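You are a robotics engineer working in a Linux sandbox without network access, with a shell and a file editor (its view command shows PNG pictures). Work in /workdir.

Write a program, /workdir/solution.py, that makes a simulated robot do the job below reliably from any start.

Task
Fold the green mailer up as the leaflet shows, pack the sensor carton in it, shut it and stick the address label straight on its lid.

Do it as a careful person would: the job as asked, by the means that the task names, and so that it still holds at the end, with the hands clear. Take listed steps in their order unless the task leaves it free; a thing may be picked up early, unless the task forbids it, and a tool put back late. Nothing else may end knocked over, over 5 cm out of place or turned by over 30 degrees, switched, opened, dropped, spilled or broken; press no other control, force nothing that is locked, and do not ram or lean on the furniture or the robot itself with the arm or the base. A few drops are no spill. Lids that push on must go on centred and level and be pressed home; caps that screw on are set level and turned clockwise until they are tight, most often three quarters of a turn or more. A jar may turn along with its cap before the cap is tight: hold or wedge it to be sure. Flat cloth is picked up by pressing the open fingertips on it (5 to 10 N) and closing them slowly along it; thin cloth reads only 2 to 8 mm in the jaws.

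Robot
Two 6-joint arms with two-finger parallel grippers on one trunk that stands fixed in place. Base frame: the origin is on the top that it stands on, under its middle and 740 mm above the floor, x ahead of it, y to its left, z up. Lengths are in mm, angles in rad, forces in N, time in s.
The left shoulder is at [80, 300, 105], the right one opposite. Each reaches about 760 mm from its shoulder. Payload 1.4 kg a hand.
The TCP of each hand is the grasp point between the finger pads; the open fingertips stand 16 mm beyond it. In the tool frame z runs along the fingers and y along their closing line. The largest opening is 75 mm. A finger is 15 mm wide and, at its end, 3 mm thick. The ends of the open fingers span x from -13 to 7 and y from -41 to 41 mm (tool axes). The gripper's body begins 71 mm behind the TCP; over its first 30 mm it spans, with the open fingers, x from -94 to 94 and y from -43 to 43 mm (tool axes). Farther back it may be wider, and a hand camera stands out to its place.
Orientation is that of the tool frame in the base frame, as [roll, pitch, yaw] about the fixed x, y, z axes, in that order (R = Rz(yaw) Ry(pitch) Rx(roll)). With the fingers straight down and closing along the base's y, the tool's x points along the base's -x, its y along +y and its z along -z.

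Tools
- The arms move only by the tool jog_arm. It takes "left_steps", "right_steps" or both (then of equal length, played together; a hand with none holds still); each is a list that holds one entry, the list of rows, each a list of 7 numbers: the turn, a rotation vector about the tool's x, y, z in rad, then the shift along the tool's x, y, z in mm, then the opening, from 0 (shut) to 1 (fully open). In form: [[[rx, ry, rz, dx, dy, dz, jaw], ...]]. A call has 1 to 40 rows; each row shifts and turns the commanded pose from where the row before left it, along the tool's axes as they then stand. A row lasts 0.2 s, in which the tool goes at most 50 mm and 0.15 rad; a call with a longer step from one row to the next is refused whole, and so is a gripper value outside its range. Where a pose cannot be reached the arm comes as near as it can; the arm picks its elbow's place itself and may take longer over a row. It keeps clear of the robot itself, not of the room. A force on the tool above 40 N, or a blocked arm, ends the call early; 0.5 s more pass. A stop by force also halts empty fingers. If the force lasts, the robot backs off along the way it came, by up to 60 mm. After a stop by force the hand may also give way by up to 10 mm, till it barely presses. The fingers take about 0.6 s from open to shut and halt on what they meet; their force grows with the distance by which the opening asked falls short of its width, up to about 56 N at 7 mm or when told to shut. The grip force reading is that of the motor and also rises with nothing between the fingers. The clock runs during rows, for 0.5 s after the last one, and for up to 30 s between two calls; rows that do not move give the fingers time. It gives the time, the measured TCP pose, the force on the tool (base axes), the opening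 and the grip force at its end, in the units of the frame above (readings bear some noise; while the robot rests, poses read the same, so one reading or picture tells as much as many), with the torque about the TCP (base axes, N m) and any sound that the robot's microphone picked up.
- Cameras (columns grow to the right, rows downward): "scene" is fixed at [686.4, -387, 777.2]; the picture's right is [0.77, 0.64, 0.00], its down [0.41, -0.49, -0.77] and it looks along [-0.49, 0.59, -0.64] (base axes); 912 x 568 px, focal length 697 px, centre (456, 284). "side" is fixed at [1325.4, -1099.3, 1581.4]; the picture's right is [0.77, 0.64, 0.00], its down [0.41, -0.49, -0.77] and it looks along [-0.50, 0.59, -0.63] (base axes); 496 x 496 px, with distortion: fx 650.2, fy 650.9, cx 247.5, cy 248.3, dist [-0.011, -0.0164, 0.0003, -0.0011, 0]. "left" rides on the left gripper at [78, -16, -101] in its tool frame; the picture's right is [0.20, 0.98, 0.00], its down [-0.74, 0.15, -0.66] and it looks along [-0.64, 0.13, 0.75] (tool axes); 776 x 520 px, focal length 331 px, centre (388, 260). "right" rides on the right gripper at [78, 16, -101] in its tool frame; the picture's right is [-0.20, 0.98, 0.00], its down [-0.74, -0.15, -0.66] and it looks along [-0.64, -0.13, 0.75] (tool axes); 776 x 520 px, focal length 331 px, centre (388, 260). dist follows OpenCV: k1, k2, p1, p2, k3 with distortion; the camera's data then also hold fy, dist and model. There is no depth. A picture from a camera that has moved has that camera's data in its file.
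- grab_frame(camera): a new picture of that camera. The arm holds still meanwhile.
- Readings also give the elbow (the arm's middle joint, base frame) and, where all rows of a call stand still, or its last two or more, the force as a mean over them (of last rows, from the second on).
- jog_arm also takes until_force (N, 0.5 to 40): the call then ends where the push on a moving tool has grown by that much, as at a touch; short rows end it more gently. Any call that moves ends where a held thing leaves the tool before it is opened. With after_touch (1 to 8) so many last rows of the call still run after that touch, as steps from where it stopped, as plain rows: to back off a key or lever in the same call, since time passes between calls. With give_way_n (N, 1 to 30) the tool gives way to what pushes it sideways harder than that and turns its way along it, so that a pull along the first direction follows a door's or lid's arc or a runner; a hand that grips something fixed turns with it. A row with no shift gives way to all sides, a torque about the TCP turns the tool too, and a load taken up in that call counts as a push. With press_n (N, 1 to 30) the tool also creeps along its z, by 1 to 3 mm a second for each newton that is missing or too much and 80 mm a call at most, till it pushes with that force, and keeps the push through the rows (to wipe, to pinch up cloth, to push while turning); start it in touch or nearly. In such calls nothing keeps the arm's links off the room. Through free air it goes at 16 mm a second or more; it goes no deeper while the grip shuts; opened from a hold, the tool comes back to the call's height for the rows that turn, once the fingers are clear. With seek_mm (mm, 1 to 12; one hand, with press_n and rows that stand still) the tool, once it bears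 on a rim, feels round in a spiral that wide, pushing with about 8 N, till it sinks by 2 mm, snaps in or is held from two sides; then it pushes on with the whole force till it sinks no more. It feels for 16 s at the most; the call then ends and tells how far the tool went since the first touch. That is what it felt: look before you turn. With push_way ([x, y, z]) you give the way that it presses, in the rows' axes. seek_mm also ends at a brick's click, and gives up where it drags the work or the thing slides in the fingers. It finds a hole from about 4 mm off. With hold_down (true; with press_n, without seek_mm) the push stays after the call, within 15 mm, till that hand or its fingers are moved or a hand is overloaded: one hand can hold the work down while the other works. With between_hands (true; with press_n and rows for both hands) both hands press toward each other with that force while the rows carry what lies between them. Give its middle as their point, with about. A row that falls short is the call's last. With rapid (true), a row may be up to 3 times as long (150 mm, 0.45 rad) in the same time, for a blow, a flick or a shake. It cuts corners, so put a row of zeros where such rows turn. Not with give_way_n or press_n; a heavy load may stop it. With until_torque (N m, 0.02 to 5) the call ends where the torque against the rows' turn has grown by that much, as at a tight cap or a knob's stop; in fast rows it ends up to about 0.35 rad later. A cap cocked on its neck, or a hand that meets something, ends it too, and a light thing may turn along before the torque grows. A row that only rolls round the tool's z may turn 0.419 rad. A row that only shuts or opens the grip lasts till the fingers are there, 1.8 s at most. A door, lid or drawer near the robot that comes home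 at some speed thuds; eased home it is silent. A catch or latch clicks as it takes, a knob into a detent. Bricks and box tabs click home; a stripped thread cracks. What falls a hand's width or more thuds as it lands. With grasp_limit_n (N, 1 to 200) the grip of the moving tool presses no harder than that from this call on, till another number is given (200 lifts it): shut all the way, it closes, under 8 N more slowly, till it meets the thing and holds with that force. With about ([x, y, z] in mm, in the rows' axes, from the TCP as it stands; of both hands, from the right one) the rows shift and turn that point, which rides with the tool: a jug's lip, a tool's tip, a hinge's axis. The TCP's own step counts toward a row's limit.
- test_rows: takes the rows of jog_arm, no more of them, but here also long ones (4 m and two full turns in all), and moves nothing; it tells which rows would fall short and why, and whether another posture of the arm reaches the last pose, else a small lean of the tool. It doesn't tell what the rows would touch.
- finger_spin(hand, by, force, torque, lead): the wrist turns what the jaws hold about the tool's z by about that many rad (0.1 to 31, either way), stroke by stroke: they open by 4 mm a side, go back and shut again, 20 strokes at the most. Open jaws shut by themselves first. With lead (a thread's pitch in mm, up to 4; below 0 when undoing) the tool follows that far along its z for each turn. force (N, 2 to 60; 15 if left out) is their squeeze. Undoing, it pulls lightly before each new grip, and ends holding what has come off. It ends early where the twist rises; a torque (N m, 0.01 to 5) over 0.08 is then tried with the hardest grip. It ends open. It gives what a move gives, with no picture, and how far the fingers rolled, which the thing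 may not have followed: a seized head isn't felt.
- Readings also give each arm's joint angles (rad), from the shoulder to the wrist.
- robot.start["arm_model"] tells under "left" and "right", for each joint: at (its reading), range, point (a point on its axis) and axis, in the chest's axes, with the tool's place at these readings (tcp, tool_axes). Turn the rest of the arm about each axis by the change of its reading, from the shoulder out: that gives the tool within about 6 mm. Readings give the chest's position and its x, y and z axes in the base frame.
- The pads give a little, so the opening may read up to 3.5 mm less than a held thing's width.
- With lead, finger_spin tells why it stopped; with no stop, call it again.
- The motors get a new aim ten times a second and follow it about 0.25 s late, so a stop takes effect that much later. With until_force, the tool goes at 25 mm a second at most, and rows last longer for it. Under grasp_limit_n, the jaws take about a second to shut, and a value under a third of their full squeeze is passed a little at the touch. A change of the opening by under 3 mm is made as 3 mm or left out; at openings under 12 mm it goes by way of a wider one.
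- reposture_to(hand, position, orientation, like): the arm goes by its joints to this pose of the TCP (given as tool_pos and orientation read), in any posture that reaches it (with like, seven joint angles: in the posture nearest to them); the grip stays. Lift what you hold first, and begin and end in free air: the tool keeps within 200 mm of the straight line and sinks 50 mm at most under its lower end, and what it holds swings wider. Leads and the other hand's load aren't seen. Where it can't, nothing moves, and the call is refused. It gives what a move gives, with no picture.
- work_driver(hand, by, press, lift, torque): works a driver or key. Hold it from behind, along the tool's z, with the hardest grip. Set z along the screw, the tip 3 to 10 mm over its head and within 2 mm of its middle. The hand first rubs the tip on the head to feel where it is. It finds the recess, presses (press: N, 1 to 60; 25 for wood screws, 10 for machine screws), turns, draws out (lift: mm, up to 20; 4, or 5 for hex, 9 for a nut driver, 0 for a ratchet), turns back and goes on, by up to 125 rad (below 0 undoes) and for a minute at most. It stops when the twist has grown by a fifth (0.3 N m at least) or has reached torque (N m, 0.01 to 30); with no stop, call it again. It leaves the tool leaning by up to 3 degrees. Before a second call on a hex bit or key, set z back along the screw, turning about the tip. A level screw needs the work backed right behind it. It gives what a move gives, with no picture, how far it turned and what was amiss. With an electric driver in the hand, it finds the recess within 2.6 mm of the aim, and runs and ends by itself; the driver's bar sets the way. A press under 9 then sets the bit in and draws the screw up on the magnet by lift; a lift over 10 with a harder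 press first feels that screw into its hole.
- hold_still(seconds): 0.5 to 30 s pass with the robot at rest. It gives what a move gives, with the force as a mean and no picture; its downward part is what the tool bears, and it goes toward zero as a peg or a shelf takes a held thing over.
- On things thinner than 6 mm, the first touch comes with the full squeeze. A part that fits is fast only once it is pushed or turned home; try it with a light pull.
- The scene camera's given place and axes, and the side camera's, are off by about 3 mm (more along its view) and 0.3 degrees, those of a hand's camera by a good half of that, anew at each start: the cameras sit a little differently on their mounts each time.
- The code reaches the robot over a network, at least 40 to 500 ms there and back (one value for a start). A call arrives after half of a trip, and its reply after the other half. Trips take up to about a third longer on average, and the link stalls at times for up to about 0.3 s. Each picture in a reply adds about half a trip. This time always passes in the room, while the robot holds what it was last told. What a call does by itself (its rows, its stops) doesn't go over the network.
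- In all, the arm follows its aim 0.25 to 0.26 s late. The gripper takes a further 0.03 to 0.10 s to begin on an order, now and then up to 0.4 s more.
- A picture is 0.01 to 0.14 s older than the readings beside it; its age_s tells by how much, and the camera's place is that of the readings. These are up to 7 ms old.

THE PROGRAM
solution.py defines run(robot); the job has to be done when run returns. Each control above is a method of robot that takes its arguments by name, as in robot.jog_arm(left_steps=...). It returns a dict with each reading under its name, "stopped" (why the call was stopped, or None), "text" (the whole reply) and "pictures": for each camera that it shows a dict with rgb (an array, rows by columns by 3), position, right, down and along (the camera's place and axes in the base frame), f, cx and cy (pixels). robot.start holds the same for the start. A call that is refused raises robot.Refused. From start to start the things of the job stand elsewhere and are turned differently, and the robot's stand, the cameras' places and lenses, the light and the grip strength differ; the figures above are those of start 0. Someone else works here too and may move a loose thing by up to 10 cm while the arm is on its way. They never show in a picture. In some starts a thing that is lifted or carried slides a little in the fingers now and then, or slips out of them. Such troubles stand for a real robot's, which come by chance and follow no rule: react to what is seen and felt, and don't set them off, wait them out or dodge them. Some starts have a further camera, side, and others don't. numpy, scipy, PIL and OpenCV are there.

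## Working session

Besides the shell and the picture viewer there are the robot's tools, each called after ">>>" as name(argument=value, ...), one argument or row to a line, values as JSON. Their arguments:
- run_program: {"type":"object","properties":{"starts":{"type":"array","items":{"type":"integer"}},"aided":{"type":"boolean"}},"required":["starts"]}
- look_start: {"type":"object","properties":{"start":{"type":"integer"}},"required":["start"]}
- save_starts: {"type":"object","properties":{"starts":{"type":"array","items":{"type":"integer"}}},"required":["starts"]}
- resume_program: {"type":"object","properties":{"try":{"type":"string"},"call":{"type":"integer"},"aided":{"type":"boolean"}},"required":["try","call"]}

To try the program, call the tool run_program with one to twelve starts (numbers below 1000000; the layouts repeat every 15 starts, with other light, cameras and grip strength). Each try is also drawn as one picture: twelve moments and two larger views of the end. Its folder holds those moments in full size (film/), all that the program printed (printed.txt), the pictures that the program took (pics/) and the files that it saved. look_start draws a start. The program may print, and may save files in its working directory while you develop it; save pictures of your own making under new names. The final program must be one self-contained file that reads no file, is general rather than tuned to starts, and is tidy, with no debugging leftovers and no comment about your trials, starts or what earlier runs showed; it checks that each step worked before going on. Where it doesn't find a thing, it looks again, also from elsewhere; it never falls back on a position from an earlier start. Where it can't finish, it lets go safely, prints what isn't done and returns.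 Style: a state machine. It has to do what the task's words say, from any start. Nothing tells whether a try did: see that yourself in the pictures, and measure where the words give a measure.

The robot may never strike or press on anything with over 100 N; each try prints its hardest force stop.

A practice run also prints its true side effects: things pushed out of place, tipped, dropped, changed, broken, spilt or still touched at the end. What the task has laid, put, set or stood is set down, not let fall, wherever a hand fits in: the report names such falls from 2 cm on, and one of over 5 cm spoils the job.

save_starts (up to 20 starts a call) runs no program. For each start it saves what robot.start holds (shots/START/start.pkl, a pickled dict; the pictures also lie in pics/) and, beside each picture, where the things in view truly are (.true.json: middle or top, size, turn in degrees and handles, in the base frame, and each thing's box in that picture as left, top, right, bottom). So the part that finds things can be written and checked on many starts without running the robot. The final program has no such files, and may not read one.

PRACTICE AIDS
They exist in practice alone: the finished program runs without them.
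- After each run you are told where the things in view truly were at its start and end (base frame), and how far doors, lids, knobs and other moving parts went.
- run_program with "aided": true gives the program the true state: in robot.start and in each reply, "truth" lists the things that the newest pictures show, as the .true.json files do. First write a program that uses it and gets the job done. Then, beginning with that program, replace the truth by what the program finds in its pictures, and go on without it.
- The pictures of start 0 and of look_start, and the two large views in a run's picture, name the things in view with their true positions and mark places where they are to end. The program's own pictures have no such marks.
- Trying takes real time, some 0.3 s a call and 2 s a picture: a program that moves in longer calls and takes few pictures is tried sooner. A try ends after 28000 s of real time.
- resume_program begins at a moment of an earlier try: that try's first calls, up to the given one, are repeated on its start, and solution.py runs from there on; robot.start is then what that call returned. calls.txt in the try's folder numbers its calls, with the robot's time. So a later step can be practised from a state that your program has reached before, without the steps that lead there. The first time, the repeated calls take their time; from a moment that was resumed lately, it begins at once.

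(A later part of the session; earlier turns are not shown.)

```bash
cd /workdir; sed -n 26,44p src/c_motion.py; cat src/d_fold.py
```

```text
        return np.r_[self.force, cross(self.pose[:3, :3] @ self.point, self.force) + self.torque]


class Obstacles:
    """What one arm has to keep clear of."""

    def __init__(self, cell, hand, frames=None, other=None, skip=()):
        self.cell, self.hand, self.arm = cell, hand, cell.arms[hand]
        frames = cell.tracker.frames() if frames is None else frames
        clouds = [apply(frames[name], panel.cloud) for name, panel in PANELS.items() if name not in skip]
        clouds += [cloud for name, cloud in cell.things.items() if name not in skip]
        self.cloud = np.vstack(clouds)
        name = opposite(hand)
        q, gap = other or (cell.where(name) if name in cell.holding else (cell.parking[name], 0))
        tool, points, _ = cell.tracker.true_chain(name, q)
        self.other_links = cell.arms[name].links(points)
        self.other_hand = apply(tool, np.vstack([part.cloud for part in cell.arms[name].hand_parts(gap)]))

    def over_table(self, points):
from c_motion import *
from contextlib import suppress
from itertools import islice, product
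from functools import lru_cache, partial


# ---------------------------------------------------------------- working the card

LID_BACK = 8  # degrees by which the lid is kept leaning back
GRIP = 48    # N
EAR_STAGES = (-25, 0, 35, 70, 105, 145)
LOCKED = {"outer": 90, "top": 80, "inner": 100, "front ear": 90, "back ear": 90}
SPRUNG = {"outer": 51, "top": 50, "inner": 40}
KEEPS = 0.6  # share of a fold that stays after it has been held for some seconds


@lru_cache(maxsize=500)
def frames_at(x, y, yaw, *angles):
    return panel_frames(frame((x, y, 0), rot(Z, yaw)), dict(zip(CREASES, angles)))


class Folder(Cell):
    """Ways to lift, grip, drag and fold the mailer's panels."""

    def posed(self, folds=(), place=None):
        """The panels' frames with some creases, or the mailer's place, changed."""
        folds = dict(folds)
        return frames_at(*(self.tracker["base"] if place is None else place),
                         *(folds.get(name, self.tracker.angle(name)) for name in CREASES))

    def expect(self, folds=(), sigma=6.0, shift=3.0, place=None):
        """Tell the tracker what a move should have done."""
        for name, angle in dict(folds).items():
            self.tracker.reset(name, angle, sigma)
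        if place is not None:
            self.tracker["base"][:] = place
        self.tracker.loosen("base", [shift, shift, shift / 2])

    def look(self, *cameras):
        matches = [self.tracker.update(self.view(camera), 3) for camera in cameras]
        return {name: sum(match[name] for match in matches) for name in PANELS}

    def calibrate(self, hand, count):
        """Look at the mailer from several sides, so that the tracker learns the arm's errors."""
        random, obstacles = np.random.default_rng(0), Obstacles(self, hand, other=self.where(opposite(hand)))
        eye, gaze = vec(78, -16 if hand == LEFT else 16, -101), vec(-0.64, 0.13 if hand == LEFT else -0.13, 0.75)
        poses, used = [], [self.joints(hand)]
        for _ in range(1500):
            first, tilt, second = random.random(3) * (360, 50, 360)
            R = rot(Z, first) @ rot(Y, 180 + tilt) @ rot(Z, second)
            target = apply(self.tracker.base(), random.uniform((-60, -50, 0), (30, 50, 0)))
            pose = placed(target - R @ gaze * random.uniform(190, 290), R, eye)
            if (R @ gaze)[2] < -0.55 and len(poses) < 40:
                q = self.arms[hand].solve(pose)
                if self.arms[hand].margin(q) > 0.15 and obstacles.room(q, 0) > 35:
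                    poses.append((pose, q))
        for index in range(count if poses else 0):
            gaps = [min(np.linalg.norm((q - old) * (1, 1, 1, 1, 1, 0.6)) for old in used) for _, q in poses]
            pose, q = poses[np.argmax(gaps) if index else np.argmin(gaps)]
            used.append(q)
            self.travel(hand, pose)
            self.look(hand)

    def arrive(self, hand, steps):
        first = next(iter(steps))
        self.travel(hand, first.pose, first.gap)
        self.look(hand)

    def approach(self, what, steps_of, options):
        """Choose a plan for one hand, go to its first step and look from there."""
        try:
            for self.berth in BERTHS:
                hand, details = self.choose(what, steps_of, options)
                self.park(opposite(hand))
                with suppress(Crowded):
                    self.arrive(hand, steps_of(*details))
                    if self.passes(hand, self.aims(hand, steps_of(*details))):
                        self.trace(what, hand, details)
                        return hand, details
            raise Failed("found no room between the arms to " + what)
        finally:
            self.berth = BERTHS[0]

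    # While one hand works, the other presses the mailer's base onto the table.

    def press_steps(self, spot, heading, pitch, roll, force=18):
        base = self.tracker.base()
        R, point = base[:3, :3] @ aimed(heading, pitch, roll), apply(base, (*spot, CARD + 3 * cos(pitch)))
        down = placed(point, R, TIP)
        return [Step(frame(20 * Z - R[:, 2] * 25) @ down), Step(frame(4 * Z) @ down),
                *[Step(frame(-2 * Z) @ down, force=-2 * Z)] * 3, Step(down, force=-force * Z)]

    def press(self, hand, meanwhile):
        """Hold the base down, clear of the mailer as it will stand `meanwhile`."""
        side = 1 if hand == LEFT else -1

        def steps_of(*hold):
            above, *_, down = self.press_steps(*hold)
            return [above] + [Step(down.pose, frames=frames, touch=["base"]) for frames in meanwhile]

        options = [((turn - pitch) / 10 - u / 5, hand, ((u, -side * 40), side * (90 + turn), pitch, roll))
                   for u, turn, pitch, roll in product((5, 25), (-30, 0, 20, 40), (45, 60, 75), (0, 90, -90, 180))]
        _, hold = self.approach("hold the base down", steps_of, options)
        self.move(hand, self.press_steps(*hold)[:-1], 10)
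        self.hold_down(hand, 17, 0)
        self.trace("holds", hand)
        self.expect(shift=2)

    def unpress(self, hand):
        pose = self.pose(hand)
        self.move(hand, [Step(pose), Step(frame(20 * Z - pose[:3, 2] * 25) @ pose)], 12)

    def slide(self, shift):
        """Draw the flat blank along the table under a fingertip."""
        def steps_of(*hold):
            steps, pull = self.press_steps((-35, 0), *hold, 7), 4 * unit(shift) - 8 * Z
            return steps + [Step(frame(shift * t) @ steps[-1].pose, force=pull) for t in (0, 0.65, 1.3)]

        options = [(pitch / 10, hand, (heading, pitch, roll))
                   for hand, heading, pitch, roll in product(HANDS, (0, 90, -90), (90, 70, 50), (0, 180))]
        hand, details = self.approach("slide the blank", steps_of, options)
        self.move(hand, steps_of(*details), 10)
        self.trace("slid", hand)
        self.unpress(hand)
        self.expect(shift=5 + 0.25 * np.linalg.norm(shift), place=self.tracker["base"] + 0.9 * shift)
        self.look("scene", hand)

    # The front wall is first lifted where it juts over the table's edge: one fingertip presses behind
    # its crease, the other takes its cut edge, and the hand swings about the first.

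    def pinch_steps(self, across, swing, flip):
        panel, frames = PANELS["front"], self.posed()
        outward, axis = (frames["base"][:3, :3] @ v for v in (panel.outward, panel.axis))
        R = attitude(-Z, flip * axis)
        side = np.sign(R[:, 1] @ outward)
        edge = apply(frames["front"], (HALF_DEPTH + WALL, across, CARD / 2))
        behind = min(22.0, 68 - WALL * cos(self.tracker.angle("front")))
        press = apply(frames["base"], (HALF_DEPTH - behind, across, CARD))
        dip = min(0.0, edge[2] - 13.5)

        def step(height, gap, force, turned):
            inner = TIP - side * (gap / 2 + 1.5) * Y
            pose = placed(press - outward * 1.5 + height * Z, rot(axis, turned) @ R, inner)
            return Step(pose, gap, -force * Z, inner, axis * 3 * (turned - dip), frames, ["front"])

        return [step(40 + edge[2], 75, 0, dip), step(5, 75, 0, dip), step(-2, 75, 2, dip), step(0, 75, 18, dip)] + [
            step(0, 67 - 12 * t * t, 18 + 4 * t, dip + (swing - dip) * t) for t in np.linspace(0, 1, 8)] + [
            step(45, 75, 0, swing)]

    def overhang(self, across):
        return apply(self.tracker.base(), (HALF_DEPTH + WALL, across, 0))[0] - self.table_edge

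    def pinch_up(self, places):
        options = [(swing / 2, hand, (across, swing, flip))
                   for swing, hand, across, flip in product((45, 38, 31, 24), HANDS, places, SIDES)]
        hand, details = self.approach("lift the front wall", self.pinch_steps, options)
        steps = self.pinch_steps(*details)
        for step in steps[4:-1]:
            step.gap = 0
        self.move(hand, steps[:2], 20)
        self.trim(hand, steps[1], np.eye(3)[:2], 1)
        self.move(hand, steps[2:3] * 3 + steps[3:4], 6)
        self.trace("pressed", hand)
        self.move(hand, steps[4:5] * 3, 20, grasp_limit_n=9)
        self.trace("pinched", hand)
        self.move(hand, steps[5:-1], 10, turn=0.06)
        self.trace("swung", hand)
        self.wait(4)
        self.move(hand, [Step(steps[-2].pose, 75)], 20)
        self.move(hand, steps[-1:], 20)
        rest = self.tracker.angle("front")
        self.expect({"front": max(rest, 0.5 * rest + 0.8 * details[1])}, 10, 6)
        self.look("scene", hand)

    # A raised panel is gripped by its faces; the fingers may come steeper than it stands.

    def grip_step(self, name, grip, frames, gap=0.0, back=0.0, **load):
        spot, lean, flip = grip
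        panel = PANELS[name]
        along, closing = panel.axis * sin(lean) - panel.outward * cos(lean), flip * Z
        R = np.array([cross(closing, along), closing, along]).T
        pose = frames[name] @ placed(vec(*spot, CARD / 2) + panel.outward * back, R, TIP)
        return Step(pose, gap, frames=frames, touch=[name], **load)

    def grip_depth(self, name, grip):
        return PANELS[name].length - PANELS[name].outward @ (vec(*grip[0], 0) - PANELS[name].crease)

    def scoop_steps(self, name, grip, steep):
        """From clear of the panel's edge to open fingers that have bent it up toward the angle `steep`."""
        rest, depth = self.tracker.angle(name), self.grip_depth(name, grip)
        edge = vec(*grip[0], 0) + PANELS[name].outward * depth
        final = self.posed({name: steep})
        for angle, slack, back in [(rest, 14, depth + 12), (rest, 14, 0)] + [
                (rest + (steep - rest) * t, 6 + 4 * t, 0) for t in (0.25, 0.5, 0.75, 1)]:
            frames = self.posed({name: angle})
            gap = max(13.0, depth * np.tan(np.radians(steep - angle)) + CARD / cos(steep - angle) + slack)
            step = self.grip_step(name, grip, final, gap, back)
            shift = apply(frames[name], edge) - apply(final[name], edge)
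            step.pose[:3, 3] += shift + final[name][:3, 2] * (gap - CARD - slack) / 2
            step.frames = frames
            yield step

    def scoop(self, hand, name, grip, steep):
        steps = list(self.scoop_steps(name, grip, steep))
        self.move(hand, steps[:2], 12)
        self.trace("around", hand)
        if steep - self.tracker.angle(name) > 5:
            self.move(hand, steps[2:], 5)
        self.set_gap(hand, 0, grasp_limit_n=GRIP)
        self.trace("gripped", hand)
        if not 1 < self.gap(hand) < 6:
            self.move(hand, steps[1::-1], 12)
            self.expect({name: self.tracker.angle(name)}, 10, 12)
            raise Failed("the fingers missed a panel")
        self.expect({name: steep}, 3, 4)

    def let_go(self, hand, name, grip):
        self.draw_off(hand, 24, (self.grip_depth(name, grip) + 16) / cos(grip[1]))

    def drag_way(self, goal):
        """Places that lead the mailer to the goal, turning it clockwise, clear of the other things."""
        start = self.tracker["base"].copy()
        outline = apply(inv(self.tracker.base()), np.vstack([apply(T, PANELS[name].cloud[::4])
                                                             for name, T in self.posed({"front": 90}).items()]))
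        things = cKDTree(np.vstack([*self.things.values(), BALL * 55])[:, :2])
        turn = goal[2] - start[2]
        count = int(max(abs(turn) / 14, np.linalg.norm(goal[:2] - start[:2]) / 30)) + 1
        way = [start]
        for left in range(count, 0, -1):
            plain = way[-1] + (goal - way[-1]) / left
            turned = (outline @ rot(Z, plain[2]).T)[:, :2]

            def cost(place):
                room = things.query(turned + place[:2], distance_upper_bound=60)[0].min()
                return (np.linalg.norm(place - plain) + 4 * max(0, 30 - room)
                        + 4 * max(0, place[0] + turned[:, 0].mean() - self.table_edge + 35))

            way.append(min(plain + cuboid(range(-30, 31, 10), range(-30, 31, 10), [0]), key=cost)
                       if left > 1 else goal)
        return way

    def front_grips(self, depth):
        return [((HALF_DEPTH + WALL - depth, v), lean, flip)
                for v, lean, flip in product((0, -30, 30, -55, 55), range(-40, 41, 10), SIDES)]

    def drag(self, goal):
        """Grip the front wall and take the mailer toward the goal, as far as one grip allows."""
        way, rest = self.drag_way(goal), self.tracker.angle("front")
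        upright = max(rest, 88)
        stages = [self.posed({"front": upright}, place) for place in way]
        settled = max(rest, 0.52 * upright)

        def leaving(grip, end):
            for back in (0, 0, 38):
                step = self.grip_step("front", grip, stages[end], 24 + 0.6 * (upright - settled), back)
                step.pose[:3, 3] -= stages[end]["front"][:3, 2] * (step.gap - 20) / 2
                yield step

        def steps_of(grip, steep, end):
            yield from islice(self.scoop_steps("front", grip, steep), 2)
            yield from leaving(grip, end)
            yield from (self.grip_step("front", grip, frames) for frames in stages[end::-2])

        options = [(3 * end - extra / 8, hand, (grip, rest + extra, end)) for end, extra, hand, grip
                   in product(range(len(way) - 1, 0, -2), (0, 20, 34, 47), HANDS, self.front_grips(22))
                   if rest + extra <= max(rest, 85)]
        hand, (grip, steep, end) = self.approach("drag the mailer", steps_of, options)
        self.scoop(hand, "front", grip, steep)
        raising = [self.posed({"front": angle}) for angle in np.linspace(steep, upright, 4)[1:]]
        self.move(hand, [self.grip_step("front", grip, frames, force=-Z) for frames in raising + stages[1:end + 1]], 16)
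        self.trim(hand, self.grip_step("front", grip, stages[end]), np.eye(3)[:2], 1)
        self.trace("dragged %d of %d" % (end, len(way) - 1), hand)
        self.move(hand, list(leaving(grip, end)))
        self.expect({"front": settled}, 6, 8, way[end])
        self.look("scene", hand)

    def take(self, hand, place):
        """Grip the front wall, bring the mailer to a place and hold it down there."""
        rest, side = self.tracker.angle("front"), 1 if hand == RIGHT else -1
        start = self.tracker["base"].copy()
        stages = [self.posed({"front": 89}, start + (place - start) * t) for t in np.linspace(0, 1, 5)]

        def steps_of(grip):
            return [*islice(self.scoop_steps("front", grip, rest), 2),
                    *(self.grip_step("front", grip, frames) for frames in stages[::2])]

        options = [(lean + v / 2, hand, (((HALF_DEPTH + WALL - 17, side * v), side * lean, -side),))
                   for lean, v in product((30, 37, 44), (38, 46))]
        self.release()
        _, (grip,) = self.approach("take the mailer", steps_of, options)
        self.scoop(hand, "front", grip, rest)
        self.move(hand, [self.grip_step("front", grip, frames, force=-Z) for frames in stages], 16)
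        self.trim(hand, self.grip_step("front", grip, stages[-1]), np.eye(3)[:2], 1)
        self.hold_down(hand, 16, 24)
        self.expect({"front": 89}, 3, 6, place)
        self.trace("holds", hand)
        self.look("scene")

    def carry_to(self, place):
        """Slide the mailer to a place with the hand that holds it, and let go."""
        (hand, (unloaded, gap)), before = self.holding.popitem(), self.tracker.base()
        self.expect(shift=5, place=place)
        self.play({hand: [(unloaded, 0), (self.tracker.base() @ inv(before) @ unloaded, 0)]}, 12)
        self.draw_off(hand, gap, 45)
        self.look("scene", hand)

    def fold_front(self, top):
        rest = self.tracker.angle("front")
        settled = max(rest, KEEPS * top)

        def sweep(grip, angles):
            return [self.grip_step("front", grip, self.posed({"front": angle}), force=-4 * Z) for angle in angles]

        def steps_of(grip, steep):
            yield from islice(self.scoop_steps("front", grip, steep), 2)
            yield from sweep(grip, (100, top))

        options = [(-extra / 8, hand, (grip, rest + extra))
                   for extra, hand, grip in product((0, 12, 24), HANDS, self.front_grips(28))]
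        hand, (grip, steep) = self.approach("fold the front wall", steps_of, options)
        self.scoop(hand, "front", grip, steep)
        self.move(hand, sweep(grip, np.linspace(steep, top, 8)[1:]))
        self.trace("over", hand)
        self.wait(9)
        self.move(hand, sweep(grip, np.linspace(top, settled, 6)[1:]))
        self.expect({"front": settled}, 4, 6)
        self.let_go(hand, "front", grip)
        self.look("scene", hand)

    # The back wall is folded by a wing of the lid: up to plumb while the other hand holds the base,
    # then over it while the hand itself pushes the crease onto the table.

    def back_step(self, wing, grip, back, bend, push=0.0, moment=0.0):
        """`push` (N) is downward, `moment` (N mm) is the one that the back wall's crease resists with."""
        frames = self.posed({"back": back, "lid": -LID_BACK * min(1, back / 60), wing: bend})
        forward = (moment / WALL + push * cos(back)) / max(sin(back), 0.5)
        step = self.grip_step(wing, grip, frames, force=forward * frames["base"][:3, 0] - push * Z)
        step.point = apply(inv(step.pose), apply(frames["lid"], (-115, wing[1] * 30, 0)))
        step.touch += ["lid"]
        return step

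    def wing_grips(self, leans):
        return [(hand, ("wing", s), ((-180, s * 103), lean * s, flip))
                for (hand, s), lean, flip in product(((LEFT, -1), (RIGHT, 1)), leans, SIDES)]

    def raise_back(self, top):
        rest = self.tracker.angle("back")

        def raising(wing, grip, bend, last, count):
            return [self.back_step(wing, grip, rest + (top - rest) * t, bend + (last - bend) * t)
                    for t in np.linspace(0, 1, count)]

        def steps_of(wing, grip, bend, last):
            return [*islice(self.scoop_steps(wing, grip, bend), 2), *raising(wing, grip, bend, last, 4),
                    self.back_step(wing, grip, KEEPS * top, last)]

        options = [(-(bend + last) / 4, hand, (wing, grip, bend, last)) for (hand, wing, grip), bend, last
                   in product(self.wing_grips((-30, -15, 0, 15, 30)), (15, 25, 35, 45), (0, 15, 30)) if last <= bend]
        hand, (wing, grip, bend, last) = self.approach_held(
            "raise the back wall", steps_of, options, lambda s: [(10, 0), (10, -45 * s), (30, -45 * s)])
        self.scoop(hand, wing, grip, bend)
        self.move(hand, raising(wing, grip, bend, last, 10)[1:])
        self.trace("up", hand)
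        self.wait(6)
        self.move(hand, [self.back_step(wing, grip, back, last) for back in np.linspace(top, KEEPS * top, 5)[1:]])
        self.expect({"back": KEEPS * top, "lid": 0, wing: last}, 6, 3)
        self.let_go(hand, wing, grip)
        self.expect({wing: max(0, 0.5 * bend - 8)}, 6, 1)
        self.look("scene", hand)

    def fold_back(self, top, seconds):
        """The other hand holds the mailer until the wall is plumb."""
        rest, (holder,) = self.tracker.angle("back"), self.holding
        hand, plumb = opposite(holder), min(top, 85)

        def steps_of(wing, grip, bend, last):
            return [*islice(self.scoop_steps(wing, grip, bend), 2), self.back_step(wing, grip, plumb, bend),
                    self.back_step(wing, grip, top, last)]

        options = [(-(bend - last) / 4, hand, (wing, grip, bend + self.tracker.angle(wing), last))
                   for (by, wing, grip), bend, last
                   in product(self.wing_grips((-60, -45, -30, -15, 15, 30, 45, 60)), (0, 12, 24), (0, -12)) if by == hand]
        holding, self.holding = self.holding, {} if top > 100 else self.holding
        try:
            _, (wing, grip, bend, last) = self.choose("fold the back wall", steps_of, options)
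        finally:
            self.holding = holding
        self.arrive(hand, steps_of(wing, grip, bend, last))
        self.scoop(hand, wing, grip, bend)

        def swing(start, end, push, moments):
            self.move(hand, [self.back_step(wing, grip, back, np.interp(back, (plumb, 150), (bend, last)),
                                            push, moment) for back, moment in np.linspace((start, moments[0]), (end, moments[1]), 7)[1:]])

        swing(rest, plumb, 0, (80, 180))
        self.trace("plumb", hand)
        if top > 100:
            self.move(hand, [self.back_step(wing, grip, plumb, bend, 12, 180)])
            self.expect({"back": plumb, "lid": -LID_BACK, wing: bend}, 6, 2)
            self.release()
            self.park(holder)
            self.trace("alone", hand)
            swing(plumb, top, 12, (200, 330))
            self.trace("over", hand)
            self.wait(seconds)
            swing(top, 92, 10, (250, 40))
        self.move(hand, [self.back_step(wing, grip, 92, 0, 0, 80)])
        self.trim(hand, self.back_step(wing, grip, 92, 0))
        self.trace("returned", hand)
        self.expect({"back": 85, "lid": 0, wing: 0}, 6, 6)
        self.let_go(hand, wing, grip)
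        self.look("scene", hand)

    # An ear is swept round by the shut fingers.

    def touching(self, name, spot, R, frames):
        """The pose at which the shut fingers just touch the outside of a panel, their tip by `spot`."""
        pose = placed(apply(frames[name], (*spot, 0)), R, TIP)
        fingers = np.vstack([part.cloud for part in self.arms[LEFT].hand_parts(0)[:2]])
        local = apply(inv(frames[name]) @ pose, fingers)
        depth = local[PANELS[name].depth_inside(local[:, :2]) > -2, 2].max()
        return frame(-frames[name][:3, 2] * depth) @ pose

    def ear_steps(self, name, top, aims, height, count=5):
        """`aims` are the fingers' heading (from straight inward to the back), pitch and roll at EAR_STAGES."""
        panel, rest = PANELS[name], self.tracker.angle(name)
        side, spot = name[1], (np.sign(panel.corners[0, 0]) * (HALF_DEPTH + height), name[1] * 127)
        steps = []
        for angle in [rest - 25, *np.linspace(rest, top, count)]:
            heading, pitch, roll = (np.interp(angle, EAR_STAGES, values) for values in aims)
            R = self.tracker.base()[:3, :3] @ aimed(-side * (90 + heading), pitch, side * roll)
            frames = self.posed({name: angle})
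            push = max(0, panel.stiffness * min(angle - rest, 0.42 * angle + 7) / 38)
            steps.append(Step(self.touching(name, spot, R, frames), force=push * frames[name][:3, 2],
                              frames=self.posed({name: max(angle, rest)}), touch=[name]))
        pose = steps[0].pose
        return [Step(frame(-pose[:3, 2] * 35) @ pose)] + steps

    def fold_ear(self, name, top):
        hand, rest = RIGHT if name[1] > 0 else LEFT, self.tracker.angle(name)
        if name[0] == "back ear":
            aims = [(vec(10, 35, 60, 78, 82, 92) + turn, vec(45, 38, 43, 44, 42, 36) + tilt,
                     vec(-60, -85, -120, -145, -158, -180) + roll)
                    for turn, tilt, roll in product((0, -10, -20), (0, -5, 6), (0, -12, 12))]
        else:
            aims = [np.outer(aim, np.ones(6)) for aim in product((10, -5, -20), (35, 50, 65), (0, 90, -90, 180))]
        options = [(-height / 2, hand, (top, aim, height)) for aim, height in product(aims, (14, 20, 26))]
        hand, details = self.approach("fold an ear", partial(self.ear_steps, name), options)
        steps = self.ear_steps(name, *details, 12)
        self.move(hand, steps, 12)
        self.trace("swept", hand)
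        self.trim(hand, steps[-1])
        self.trace("trimmed", hand)
        self.wait(7)
        self.expect({name: max(rest, 0.57 * top)}, 6, 2)
        self.tracker.loosen(name[0][:-4], 7 if name[0] == 'back ear' else 1)
        self.correction[hand][:] = 0
        self.move(hand, self.ear_steps(name, *details)[::-1], 15)
        self.look("scene", hand)

    # A side flap lies flat. Tipping the mailer onto it by the front wall starts its crease.

    def tipped(self, side, angle):
        base = self.tracker.base() @ turn_about(vec(0, side * HALF_WIDTH, 0), X, -side * angle)
        angles = {name: self.tracker.angle(name) for name in CREASES}
        return panel_frames(base, {**angles, "front": 88, ("outer", side): max(angle, angles["outer", side])})

    def tip_over(self, side, top):
        rest = self.tracker.angle("front")

        def tipping(grip, angles):
            for angle in angles:
                frames = self.tipped(side, angle)
                step = self.grip_step("front", grip, frames, force=-5 * Z * min(1, angle / 15))
                step.point = apply(inv(step.pose), apply(frames["outer", side], (50, side * 135, 0)))
                yield step

        def steps_of(grip):
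            return [*islice(self.scoop_steps("front", grip, rest), 2), *tipping(grip, (0, top / 2, top))]

        options = [(side * grip[0][1] / 8, hand, (grip,)) for hand, grip in product(HANDS, self.front_grips(26))]
        hand, (grip,) = self.approach("tip the mailer", steps_of, options)
        self.scoop(hand, "front", grip, rest)
        self.move(hand, list(tipping(grip, np.linspace(0, top, 7))))
        self.trace("tipped", hand)
        self.wait(5)
        self.move(hand, list(tipping(grip, np.linspace(top, 0, 7))))
        self.trace("down", hand)
        self.expect({"front": 85, ("outer", side): 0.5 * top}, 7, 8)
        self.let_go(hand, "front", grip)
        self.look("scene", hand)

    # The side is rolled up by the open hand: the upper fingertip leads the inner wall up, over and down
    # into the mailer, the lower one comes to bear on the outer wall, and shutting clicks the tabs home.

    def roll_step(self, side, hold, outer, curl, reach, pitch, gap, push):
        """The upper fingertip is on the inner wall, `reach` from its crease, and pushes it with `push` N."""
        along, first, last, flip = hold
        lean = np.interp(outer + curl, (45, 125), (first, last))
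        frames = self.posed({("outer", side): outer, ("top", side): curl, ("inner", side): curl, "lid": -LID_BACK})
        fingers = vec(0, -side * cos(pitch), -sin(pitch)) * cos(lean) - X * sin(lean)
        closing = flip * vec(0, -side * sin(pitch), cos(pitch))
        R = self.tracker.base()[:3, :3] @ np.array([cross(closing, fingers), closing, fingers]).T
        upper = TIP + flip * Y * (gap / 2 + np.interp(curl, (20, 60), (3, 0)))
        wall = frames["inner", side]
        pose = placed(apply(wall, (along, side * (153 + reach), -7 * sin(lean))), R, upper)
        touch = [(name, side) for name in ("outer", "top", "inner")]
        return Step(pose, gap, push * wall[:3, 2], upper, frames=frames, touch=touch)

    def roll_steps(self, side, hold, low):
        rest = self.tracker.angle(("outer", side))
        stages = [(rest, 0, 42, low, 14, 0), (max(rest, 45), 3, 40, low, 20, 1.5), (68, 8, 38, low, 45, 2),
                  (90, 14, 37, low + 4, 66, 3), (90, 30, 36, 48, 66, 4), (90, 45, 36, 58, 56, 4),
                  (90, 60, 34, 70, 42, 3), (90, 72, 33, 82, 30, 1.5), (90, 82, 34, 90, 26, 0)]
        steps = [self.roll_step(side, hold, *stage) for stage in stages]
        under = frame(-9 * Z) @ steps[0].pose
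        away = frame(self.tracker.base()[:3, 1] * side * 34) @ under
        return [Step(away, 14), Step(under, 14, touch=steps[0].touch)] + steps

    def roll_side(self, side):
        hand = RIGHT if side > 0 else LEFT
        options = [(-abs(last - first) / 8 - low / 6, hand, ((along, first, last, flip), low))
                   for (along, last), first, flip, low
                   in product(((27, 13), (22, 20), (17, 28)), (-10, 0, 10, 20), SIDES, (25, 35, 45))]
        hand, details = self.approach("roll up a side", partial(self.roll_steps, side), options)
        steps = self.roll_steps(side, *details)
        self.move(hand, steps, 8)
        self.trim(hand, steps[-1])
        self.trace("rolled", hand)
        self.set_gap(hand, 0, grasp_limit_n=200)
        self.trace("shut", hand)
        clicks, unloaded = self.readings["text"].count("click"), self.aim[hand]
        self.set_gap(hand, 0, grasp_limit_n=16)
        for _ in range(5):
            if clicks < 2 and apply(self.pose(hand), TIP)[2] > 7:
                self.bear(hand, -8 * Z)
                self.trace("down", hand)
                clicks += self.readings["text"].count("click")
        self.play({hand: [(frame((self.pose(hand) - unloaded)[2, 3] * Z) @ unloaded, 0)]}, 8)
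        self.draw_off(hand, 24, 75)
        self.expect({(name, side): angle for name, angle in (LOCKED if clicks else SPRUNG).items()}, 3, 3)
        self.look("scene", hand)
        return clicks
```

```bash
cd /workdir/dev; cat dj.py prim.py t20.py t23.py; sed -n 1,200p h.py
```

```text
from h import *
import d_fold,e_pack
def block(lo,hi,step=12):
    g=cuboid(*[np.linspace(a,b,int((b-a)/step)+2) for a,b in zip(lo,hi)])
    return g[(np.isclose(g,lo)|np.isclose(g,hi))[:,:2].any(1)|np.isclose(g[:,2],hi[2])]
class Dev:
    verbose=True; cheat=True
    def trace(s,tag,h=None,d=None):
        if d is not None: tag+=' '+''.join(str(d).replace('np.float64','').replace('array','').replace('.,',',').split())[:70]
        if h: T=inv(s.tracker.base())@s.pose(h); print(f"  {tag} {h[0]} {apply(T,TIP)} F{vec(*s.readings[h+'_contact_force']).round()} gap {s.gap(h):.1f}/{s.readings[h+'_gripper_force']:.0f}",end=' ')
        else: print(' ',tag,end=' ')
        if s.robot.dry: print()
        else: s.robot.ang()
    def look(s,*cams):
        p=s.robot
        if p.dry: return {n:vec(30,30) for n in PANELS}
        k=len(p.log); before=(s.tracker.x.copy(),s.tracker.P.copy()); m=super().look(*cams); p.log[k]['before']=before
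        if s.verbose:
            e={n:s.tracker.angle(n)-a for n,a in p.angles().items()}; d=s.tracker['base']-p.base(); d[2]=(d[2]+180)%360-180
            print('   look',k,''.join(c[0] for c in cams),sum(m.values()).astype(int),'err',d,*[f'{ab(n)}{x:+.0f}' for n,x in e.items() if abs(x)>1.8],*[f'[{ab(n)}={s.tracker.angle(n):.0f}]' for n in CREASES if n not in e and abs(s.tracker.angle(n))>2])
            if s.cheat and (np.abs(d).max()>7 or max(map(abs,e.values()))>6): print('   ADOPT'); s.tracker.x,s.tracker.P=before; adopt(s); d_fold.Folder.look(s,*cams)
        return m
    def aims(s,hand,steps):
        if s.robot.dry: steps=[Step(t.pose,t.gap) for t in steps]
        return super().aims(hand,steps)
    def choose(s,what,steps_of,options):
        try: return super().choose(what,steps_of,options)
        except Failed:
            import prim; prim.explain(s,steps_of,options); raise
    def truth_things(s):
        t=s.robot.truth; a,b=t['sensor carton'],t['address label']
        s.things['carton']=apply(frame(vec(*a['centre'])*(1,1,0),rot(Z,a['yaw'])),block((-58,-28,0),(58,28,32)))
        s.things['dispenser']=apply(frame(vec(*b['centre'])*(1,1,0),rot(Z,b['yaw']-90)),block((-98,-57,0),(20,57,75)))
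class J(Dev,e_pack.Packer): pass
"""offline feasibility: a cell with a made-up state"""
from dj import *
from d_fold import *
import dry,io,contextlib
def cell(edge,place,folds,start=8,cls=J):
    c,p=begin(dry.fake(f's{start}'),cls=cls); c.truth_things(); c.table_edge=edge; t=c.tracker
    for h in HANDS: t.reset((h,'flex'),0,1e-6)
    t.reset('base',place,1)
    for n,a in folds.items(): t.reset(n,a,1)
    for h in HANDS:
        c.aim[h]=PARKING[h]; r=p.robot.r; p.robot.T[h]=PARKING[h]; r[h+'_joint angles']=np.insert(c.parking[h],2,0); r[h+'_tool_pos']=PARKING[h][:3,3]; r[h+'_orientation']=Rotation.from_matrix(PARKING[h][:3,:3]).as_euler('xyz')
    c.readings=p.robot.r
    return c
class Stop(Exception): pass
def fmt(d): return str(d).replace('np.float64','').replace(' ','')
def setq(c,h,step):
    r=c.robot.robot.r; c.aim[h]=step.pose; c.robot.robot.T[h]=step.pose; r[h+'_joint angles']=np.insert(c.planned_joints(h,step),2,0); r[h+'_tool_pos']=step.pose[:3,3]; r[h+'_orientation']=Rotation.from_matrix(step.pose[:3,:3]).as_euler('xyz'); r[h+'_finger_gap']=3; c.readings=r
class Probe(J):
    out=''; detail=False
    def approach(s,what,steps_of,options):
        r=s.ranked(steps_of,options,1)
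        hold=what.startswith(('take','hold','brace'))
        if s.detail and not(hold and r): explain(s,steps_of,options)
        s.out+=' '.join(f'{s.rate(h,steps_of(*d),-99):.0f} {h[0]} {fmt(d)[:s.width]}' for _,h,d in r) or '--'
        if hold and r:
            _,h,d=r[0]; st=list(steps_of(*d))[-1]; setq(s,h,st); s.holding[h]=lambda:0; s.out+=' || '
            if what.startswith('take'): B=st.frames['base']; s.tracker['base'][:]=(*B[:2,3],np.degrees(np.arctan2(B[1,0],B[0,0]))); s.tracker.reset('front',89,1); raise Held()
            if what.startswith('brace'): raise Held()
            return h,d
        raise Stop()
    def move(s,*a,**k): pass
    def trace(s,*a): pass
    def take(s,*a):
        try: J.take(s,*a)
        except Held: pass
    def brace(s,*a):
        try: super().brace(*a)
        except Held: pass
class Held(Exception): pass
def probe(edge,place,folds,f,start=8,detail=False,width=50):
    c=cell(edge,place,folds,start,Probe); t0=time.time(); c.detail=detail; c.width=width
    try: f(c)
    except Stop: pass
    except Failed as e: c.out+=str(e)
    return f'{c.out} [{time.time()-t0:.1f}s]'
PN=['tipA','tipB','rootA','rootB','rail','motor','stalk','cam']
def why(c,hand,step):
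    q=c.planned_joints(hand,step)
    if q is None: return -99,'far'
    arm=c.arms[hand]; mm=np.minimum(q-arm.limits[:,0],arm.limits[:,1]-q); res=[(np.degrees(mm.min())-3,'j%d'%mm.argmin())]
    tool,pts,_=c.tracker.true_chain(hand,q); fr=step.frames or c.tracker.frames(); ob=Obstacles(c,hand,step.frames,skip=step.touch)
    for pn,part in list(zip(PN,arm.hand_parts(step.gap)))[2:]:
        res.append((ob.over_table(apply(tool,part.cloud))+2,pn+'/table'))
        for n,P in PANELS.items():
            if n not in step.touch: res.append((part.distance(apply(inv(tool)@fr[n],P.cloud))+.5,pn+'/'+ab(n)))
        for n,cl in c.things.items():
            if n not in step.touch: res.append((part.distance(apply(inv(tool),cl))+.5,pn+'/'+n))
    for i,l in enumerate(arm.links(pts)[1:]): res.append((min(capsule_distance(ob.cloud,*l),ob.over_table(l[1])-l[2])+2,'link%d'%(i+1)))
    res.append((ob.clearances(q,step.gap)[2]+.1,'robot'))
    o=opposite(hand)
    if o in c.holding:
        To=c.tracker.true_chain(o,c.joints(o))[0]
        for pn,part in zip(PN,arm.hand_parts(step.gap)):
            for on,op in zip(PN,c.arms[o].hand_parts(c.gap(o))): res.append((part.distance(apply(inv(tool)@To,op.cloud))/2.5-2,pn+'/o.'+on))
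    return min(res)
def explain(c,steps_of,options,n=4):
    out=[]
    for b,h,d in options:
        st=list(steps_of(*d)); out.append((min(c.rate(h,[s],-40) for s in st),h,d,st))
    for r,h,d,st in sorted(out,key=lambda o:-o[0])[:n]: print('    ',h[0],''.join(fmt(d).split())[:40],' '.join('%.0f:%s'%w if w[0]<12 else '.' for w in (why(c,h,s) for s in st)))
from prim import *
import e_pack
TRAY={'front':89,'back':89,**{(n,s):a for n,a in LOCKED.items() for s in SIDES}}
def carton(c):
    a=c.robot.truth['sensor carton']; return frame(vec(*a['centre'])*(1,1,0),rot(Z,a['yaw']))
if __name__=='__main__':
  for edge,st in ((394,1),(345,2)):
    for y in (-50,0,50):
        print(edge,y,'pack',probe(edge,(edge-62,y,-180),TRAY,lambda c:c.pack(carton(c)),st))
        for h in HANDS: print(edge,y,'tuck',probe(edge,(edge-62,y,-180),TRAY,lambda c:(c.take(h,vec(edge-62,y,-180)),c.fold_tuck(115)),st,width=40))
        for h in HANDS:
          for low in (35,45): print(edge,y,'wing',low,probe(edge,(edge-62,y,-180),{**TRAY,'tuck':64},lambda c:c.approach('w',c.wing_steps,c.wing_options(h,low)),st))
from t20 import *
W={('wing',1):50,('wing',-1):50}
for x,y in ((332,0),(295,0)):
  c=cell(x+62,(x,y,-180),{**TRAY,**W},1,Probe); c.things.pop('carton'); print(x,y,'B')
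  for lean in (-75,-60,-45,-30,-15,0,15):
    best=[]
    for flip,v in product(SIDES,(0,30)):
        st=[c.grip_step('tuck',((-250,v),lean,flip),c.posed({'lid':l,'tuck':t}),g) for l,t,g in ((0,0,24),(0,30,0),(-4,60,0),(-8,90,0),(-8,105,0))]
        w=[why(c,RIGHT,s) for s in st]
        best.append((min(a[0] for a in w[:4]),flip,v,w))
    b=max(best,key=lambda b:b[0]); print('  ',lean,b[1],b[2],' '.join('%.0f:%s'%a for a in b[3]))
  print('C')
  for lid in (0,15):
   for lean in (-60,-45,-30,-15,0):
    best=[]
    for flip,v in product(SIDES,(0,30)):
        st=[]
        for a,g,t in ((265,50,55),(225,45,90),(185,42,135),(185,10,175)):
            s=c.grip_step('lid',((-a,v),lean,flip),c.posed({'lid':lid,'tuck':t}),g); s.pose[:3,3]+=s.frames['lid'][:3,2]*(g/2-3); s.touch=['lid','tuck']; st.append(s)
        w=[why(c,RIGHT,s) for s in st]
        best.append((min(a[0] for a in w),flip,v,w))
    b=max(best,key=lambda b:b[0]); print('  ',lid,lean,b[1],b[2],' '.join('%.0f:%s'%a for a in b[3]))
  print('D')
  for heading,pitch in product((-20,0,20),(15,30,45)):
    best=[]
    for roll in (135,180,225,270,90):
        st=[]
        for l,w_ in ((0,25),(0,50),(10,88),(40,88),(66,88)):
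            f=c.posed({'lid':l,'tuck':95,('wing',1):w_,('wing',-1):w_}); R=c.tracker.base()[:3,:3]@aimed(-(90+heading),pitch,roll)
            st.append(Step(c.touching(('wing',1),(-197,100),R,f),frames=f,touch=[('wing',1)]))
        w=[why(c,RIGHT,s) for s in st]
        best.append((min(a[0] for a in w),roll,w))
    b=max(best,key=lambda b:b[0]); print('  ',heading,pitch,b[1],' '.join('%.0f:%s'%a for a in b[2]))
"""development harness: logging proxy, checkpoints, truth"""
import sys,os,pickle,glob,json,time
sys.path.insert(0,'/workdir/src')
from c_motion import *
np.set_printoptions(precision=1,suppress=True,linewidth=200)
TN={'front wall':'front','back wall':'back','lid':'lid','tuck flap':'tuck'}
for s_,w in ((1,'right'),(-1,'left')):
    TN.update({w+' front ear':('front ear',s_),w+' back ear':('back ear',s_),w+' outer wall':('outer',s_),w+' wall top':('top',s_),w+' inner wall':('inner',s_),w+' lid wing':('wing',s_)})
def ab(n): return n[:2].upper() if isinstance(n,str) else ''.join(w[0] for w in n[0].split())+'+-'[n[1]<0]
class Proxy:
    def __init__(s,robot,model=None,calls=0):
        s.robot=robot; s.start=dict(robot.start); s.calls=calls; s.log=[]; s.truth={}; s.Refused=getattr(robot,'Refused',Exception); s.r=s.start; s.dry=getattr(robot,'dry',False) is True; s.tag=''
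        if model: s.start['arm_model']=model
        s.note(s.start)
    def note(s,r):
        for t in r.get('truth') or []: s.truth[t['name'].replace('green mailer','').strip()]=t
    def __getattr__(s,n):
        def f(**a):
            r=getattr(s.robot,n)(**a); s.calls+=1; s.note(r)
            if n=='grab_frame': s.log.append(dict(tag=s.tag,cam=a['camera'],pic=r['pictures'][a['camera']],r={k:v for k,v in s.r.items() if k not in('pictures','text')},truth=list(s.truth.values()),call=s.calls))
            elif n!='test_rows':
                s.r=r; x=[l for l in r['text'].split('\n') if l and not l.startswith(('t:','left_','right_','chest','left joints','right joints'))]
                if x or r['stopped']: print('  TEXT',s.calls,r['stopped'],[l[:160] for l in x if l!=r['stopped']])
            return r
        return f
    def save(s):
        if not s.dry: pickle.dump(s.log,open('log.pkl','wb'))
    def angles(s): return {TN[n]:t['now'] for n,t in s.truth.items() if n in TN}
    def base(s): t=s.truth['']; return vec(t['centre'][0],t['centre'][1],(t['yaw']-90+180)%360-180)
    def done(s,n):
        A=s.angles(); ok=lambda k:A.get(('outer',k),0)>88 and A.get(('top',k),0)+A.get(('inner',k),0)>176
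        return (ok(1) and ok(-1)) if n in('front','back') else not isinstance(n,str) and n[0]!='wing' and ok(n[1])
    def ang(s,*tag):
        print(*tag,' '.join(f"{ab(n)}={a:.0f}" for n,a in s.angles().items() if abs(a)>1.5 and not s.done(n)),'|',s.base(),s.truth['']['tilt'],'c%d'%s.calls,flush=True)
def adopt(c):
    """put the truth into the tracker"""
    p=c.robot; t=c.tracker
    if p.dry and getattr(c,'adopted',0): return
    c.adopted=1; b=p.base(); d=b-t['base']; d[2]=(d[2]+180)%360-180
    if abs(d[2])>90: b[2]+=180; d[2]=(d[2]+360)%360-180
    if np.abs(d).max()>1.5: t.reset('base',b,[1,1,.6])
    for n,a in p.angles().items(): t.reset(n,a,1 if abs(a)>1 else .2)
def see(c,*cams,tag=''):
    c.robot.tag=tag
    for cam in cams:
        v=c.view(cam)
        if not c.robot.dry: m=sum(c.tracker.update(v,3).values()); c.robot.log[-1]['tracker']=(c.tracker.x.copy(),c.tracker.P.copy()); print('  see',cam[0],m,end='')
    print()
def checkpoint(c,name):
    p=c.robot
    if p.dry: return
    d={k:v for k,v in c.__dict__.items() if k not in('robot','readings','arms','tracker')}
    pickle.dump(dict(d=d,x=c.tracker.x,P=c.tracker.P,calls=p.calls,model=p.start['arm_model'],truth=p.truth,r={k:v for k,v in c.readings.items() if k!='pictures'}),open(f'ck_{name}.pkl','wb')); print('CHECKPOINT',name,p.calls)
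def begin(robot,ck=None,start=None,calls=0,cls=None):
    cls=cls or Cell
    if ck:
        k=pickle.load(open(glob.glob('/workdir/runs/%s*/ck_%s.pkl'%ck)[0],'rb'))
        if getattr(robot,'dry',0) is True: robot.load(k['r'],k['model'],k['d']['aim'])
        p=Proxy(robot,k['model'],k['calls']); p.truth={**k['truth'],**({} if p.dry else p.truth)}; p.start={**k['r'],**p.start}; p.r=p.start
        c=cls(p); c.__dict__.update(k['d']); c.tracker.x,c.tracker.P=k['x'],k['P']; return c,p
    p=Proxy(robot,pickle.load(open(f'/workdir/shots/{start%15}/start.pkl','rb'))['arm_model'] if start is not None else None,calls); return cls(p),p
def show(c,h,tag='',pt=TIP):
    T=inv(c.tracker.base())@c.pose(h); print(' ',tag,h[0],apply(T,pt),'z',T[:3,2].round(2).tolist(),'F',vec(*c.readings[h+'_contact_force']),'gap',c.gap(h),'grip',c.readings[h+'_gripper_force'])
```

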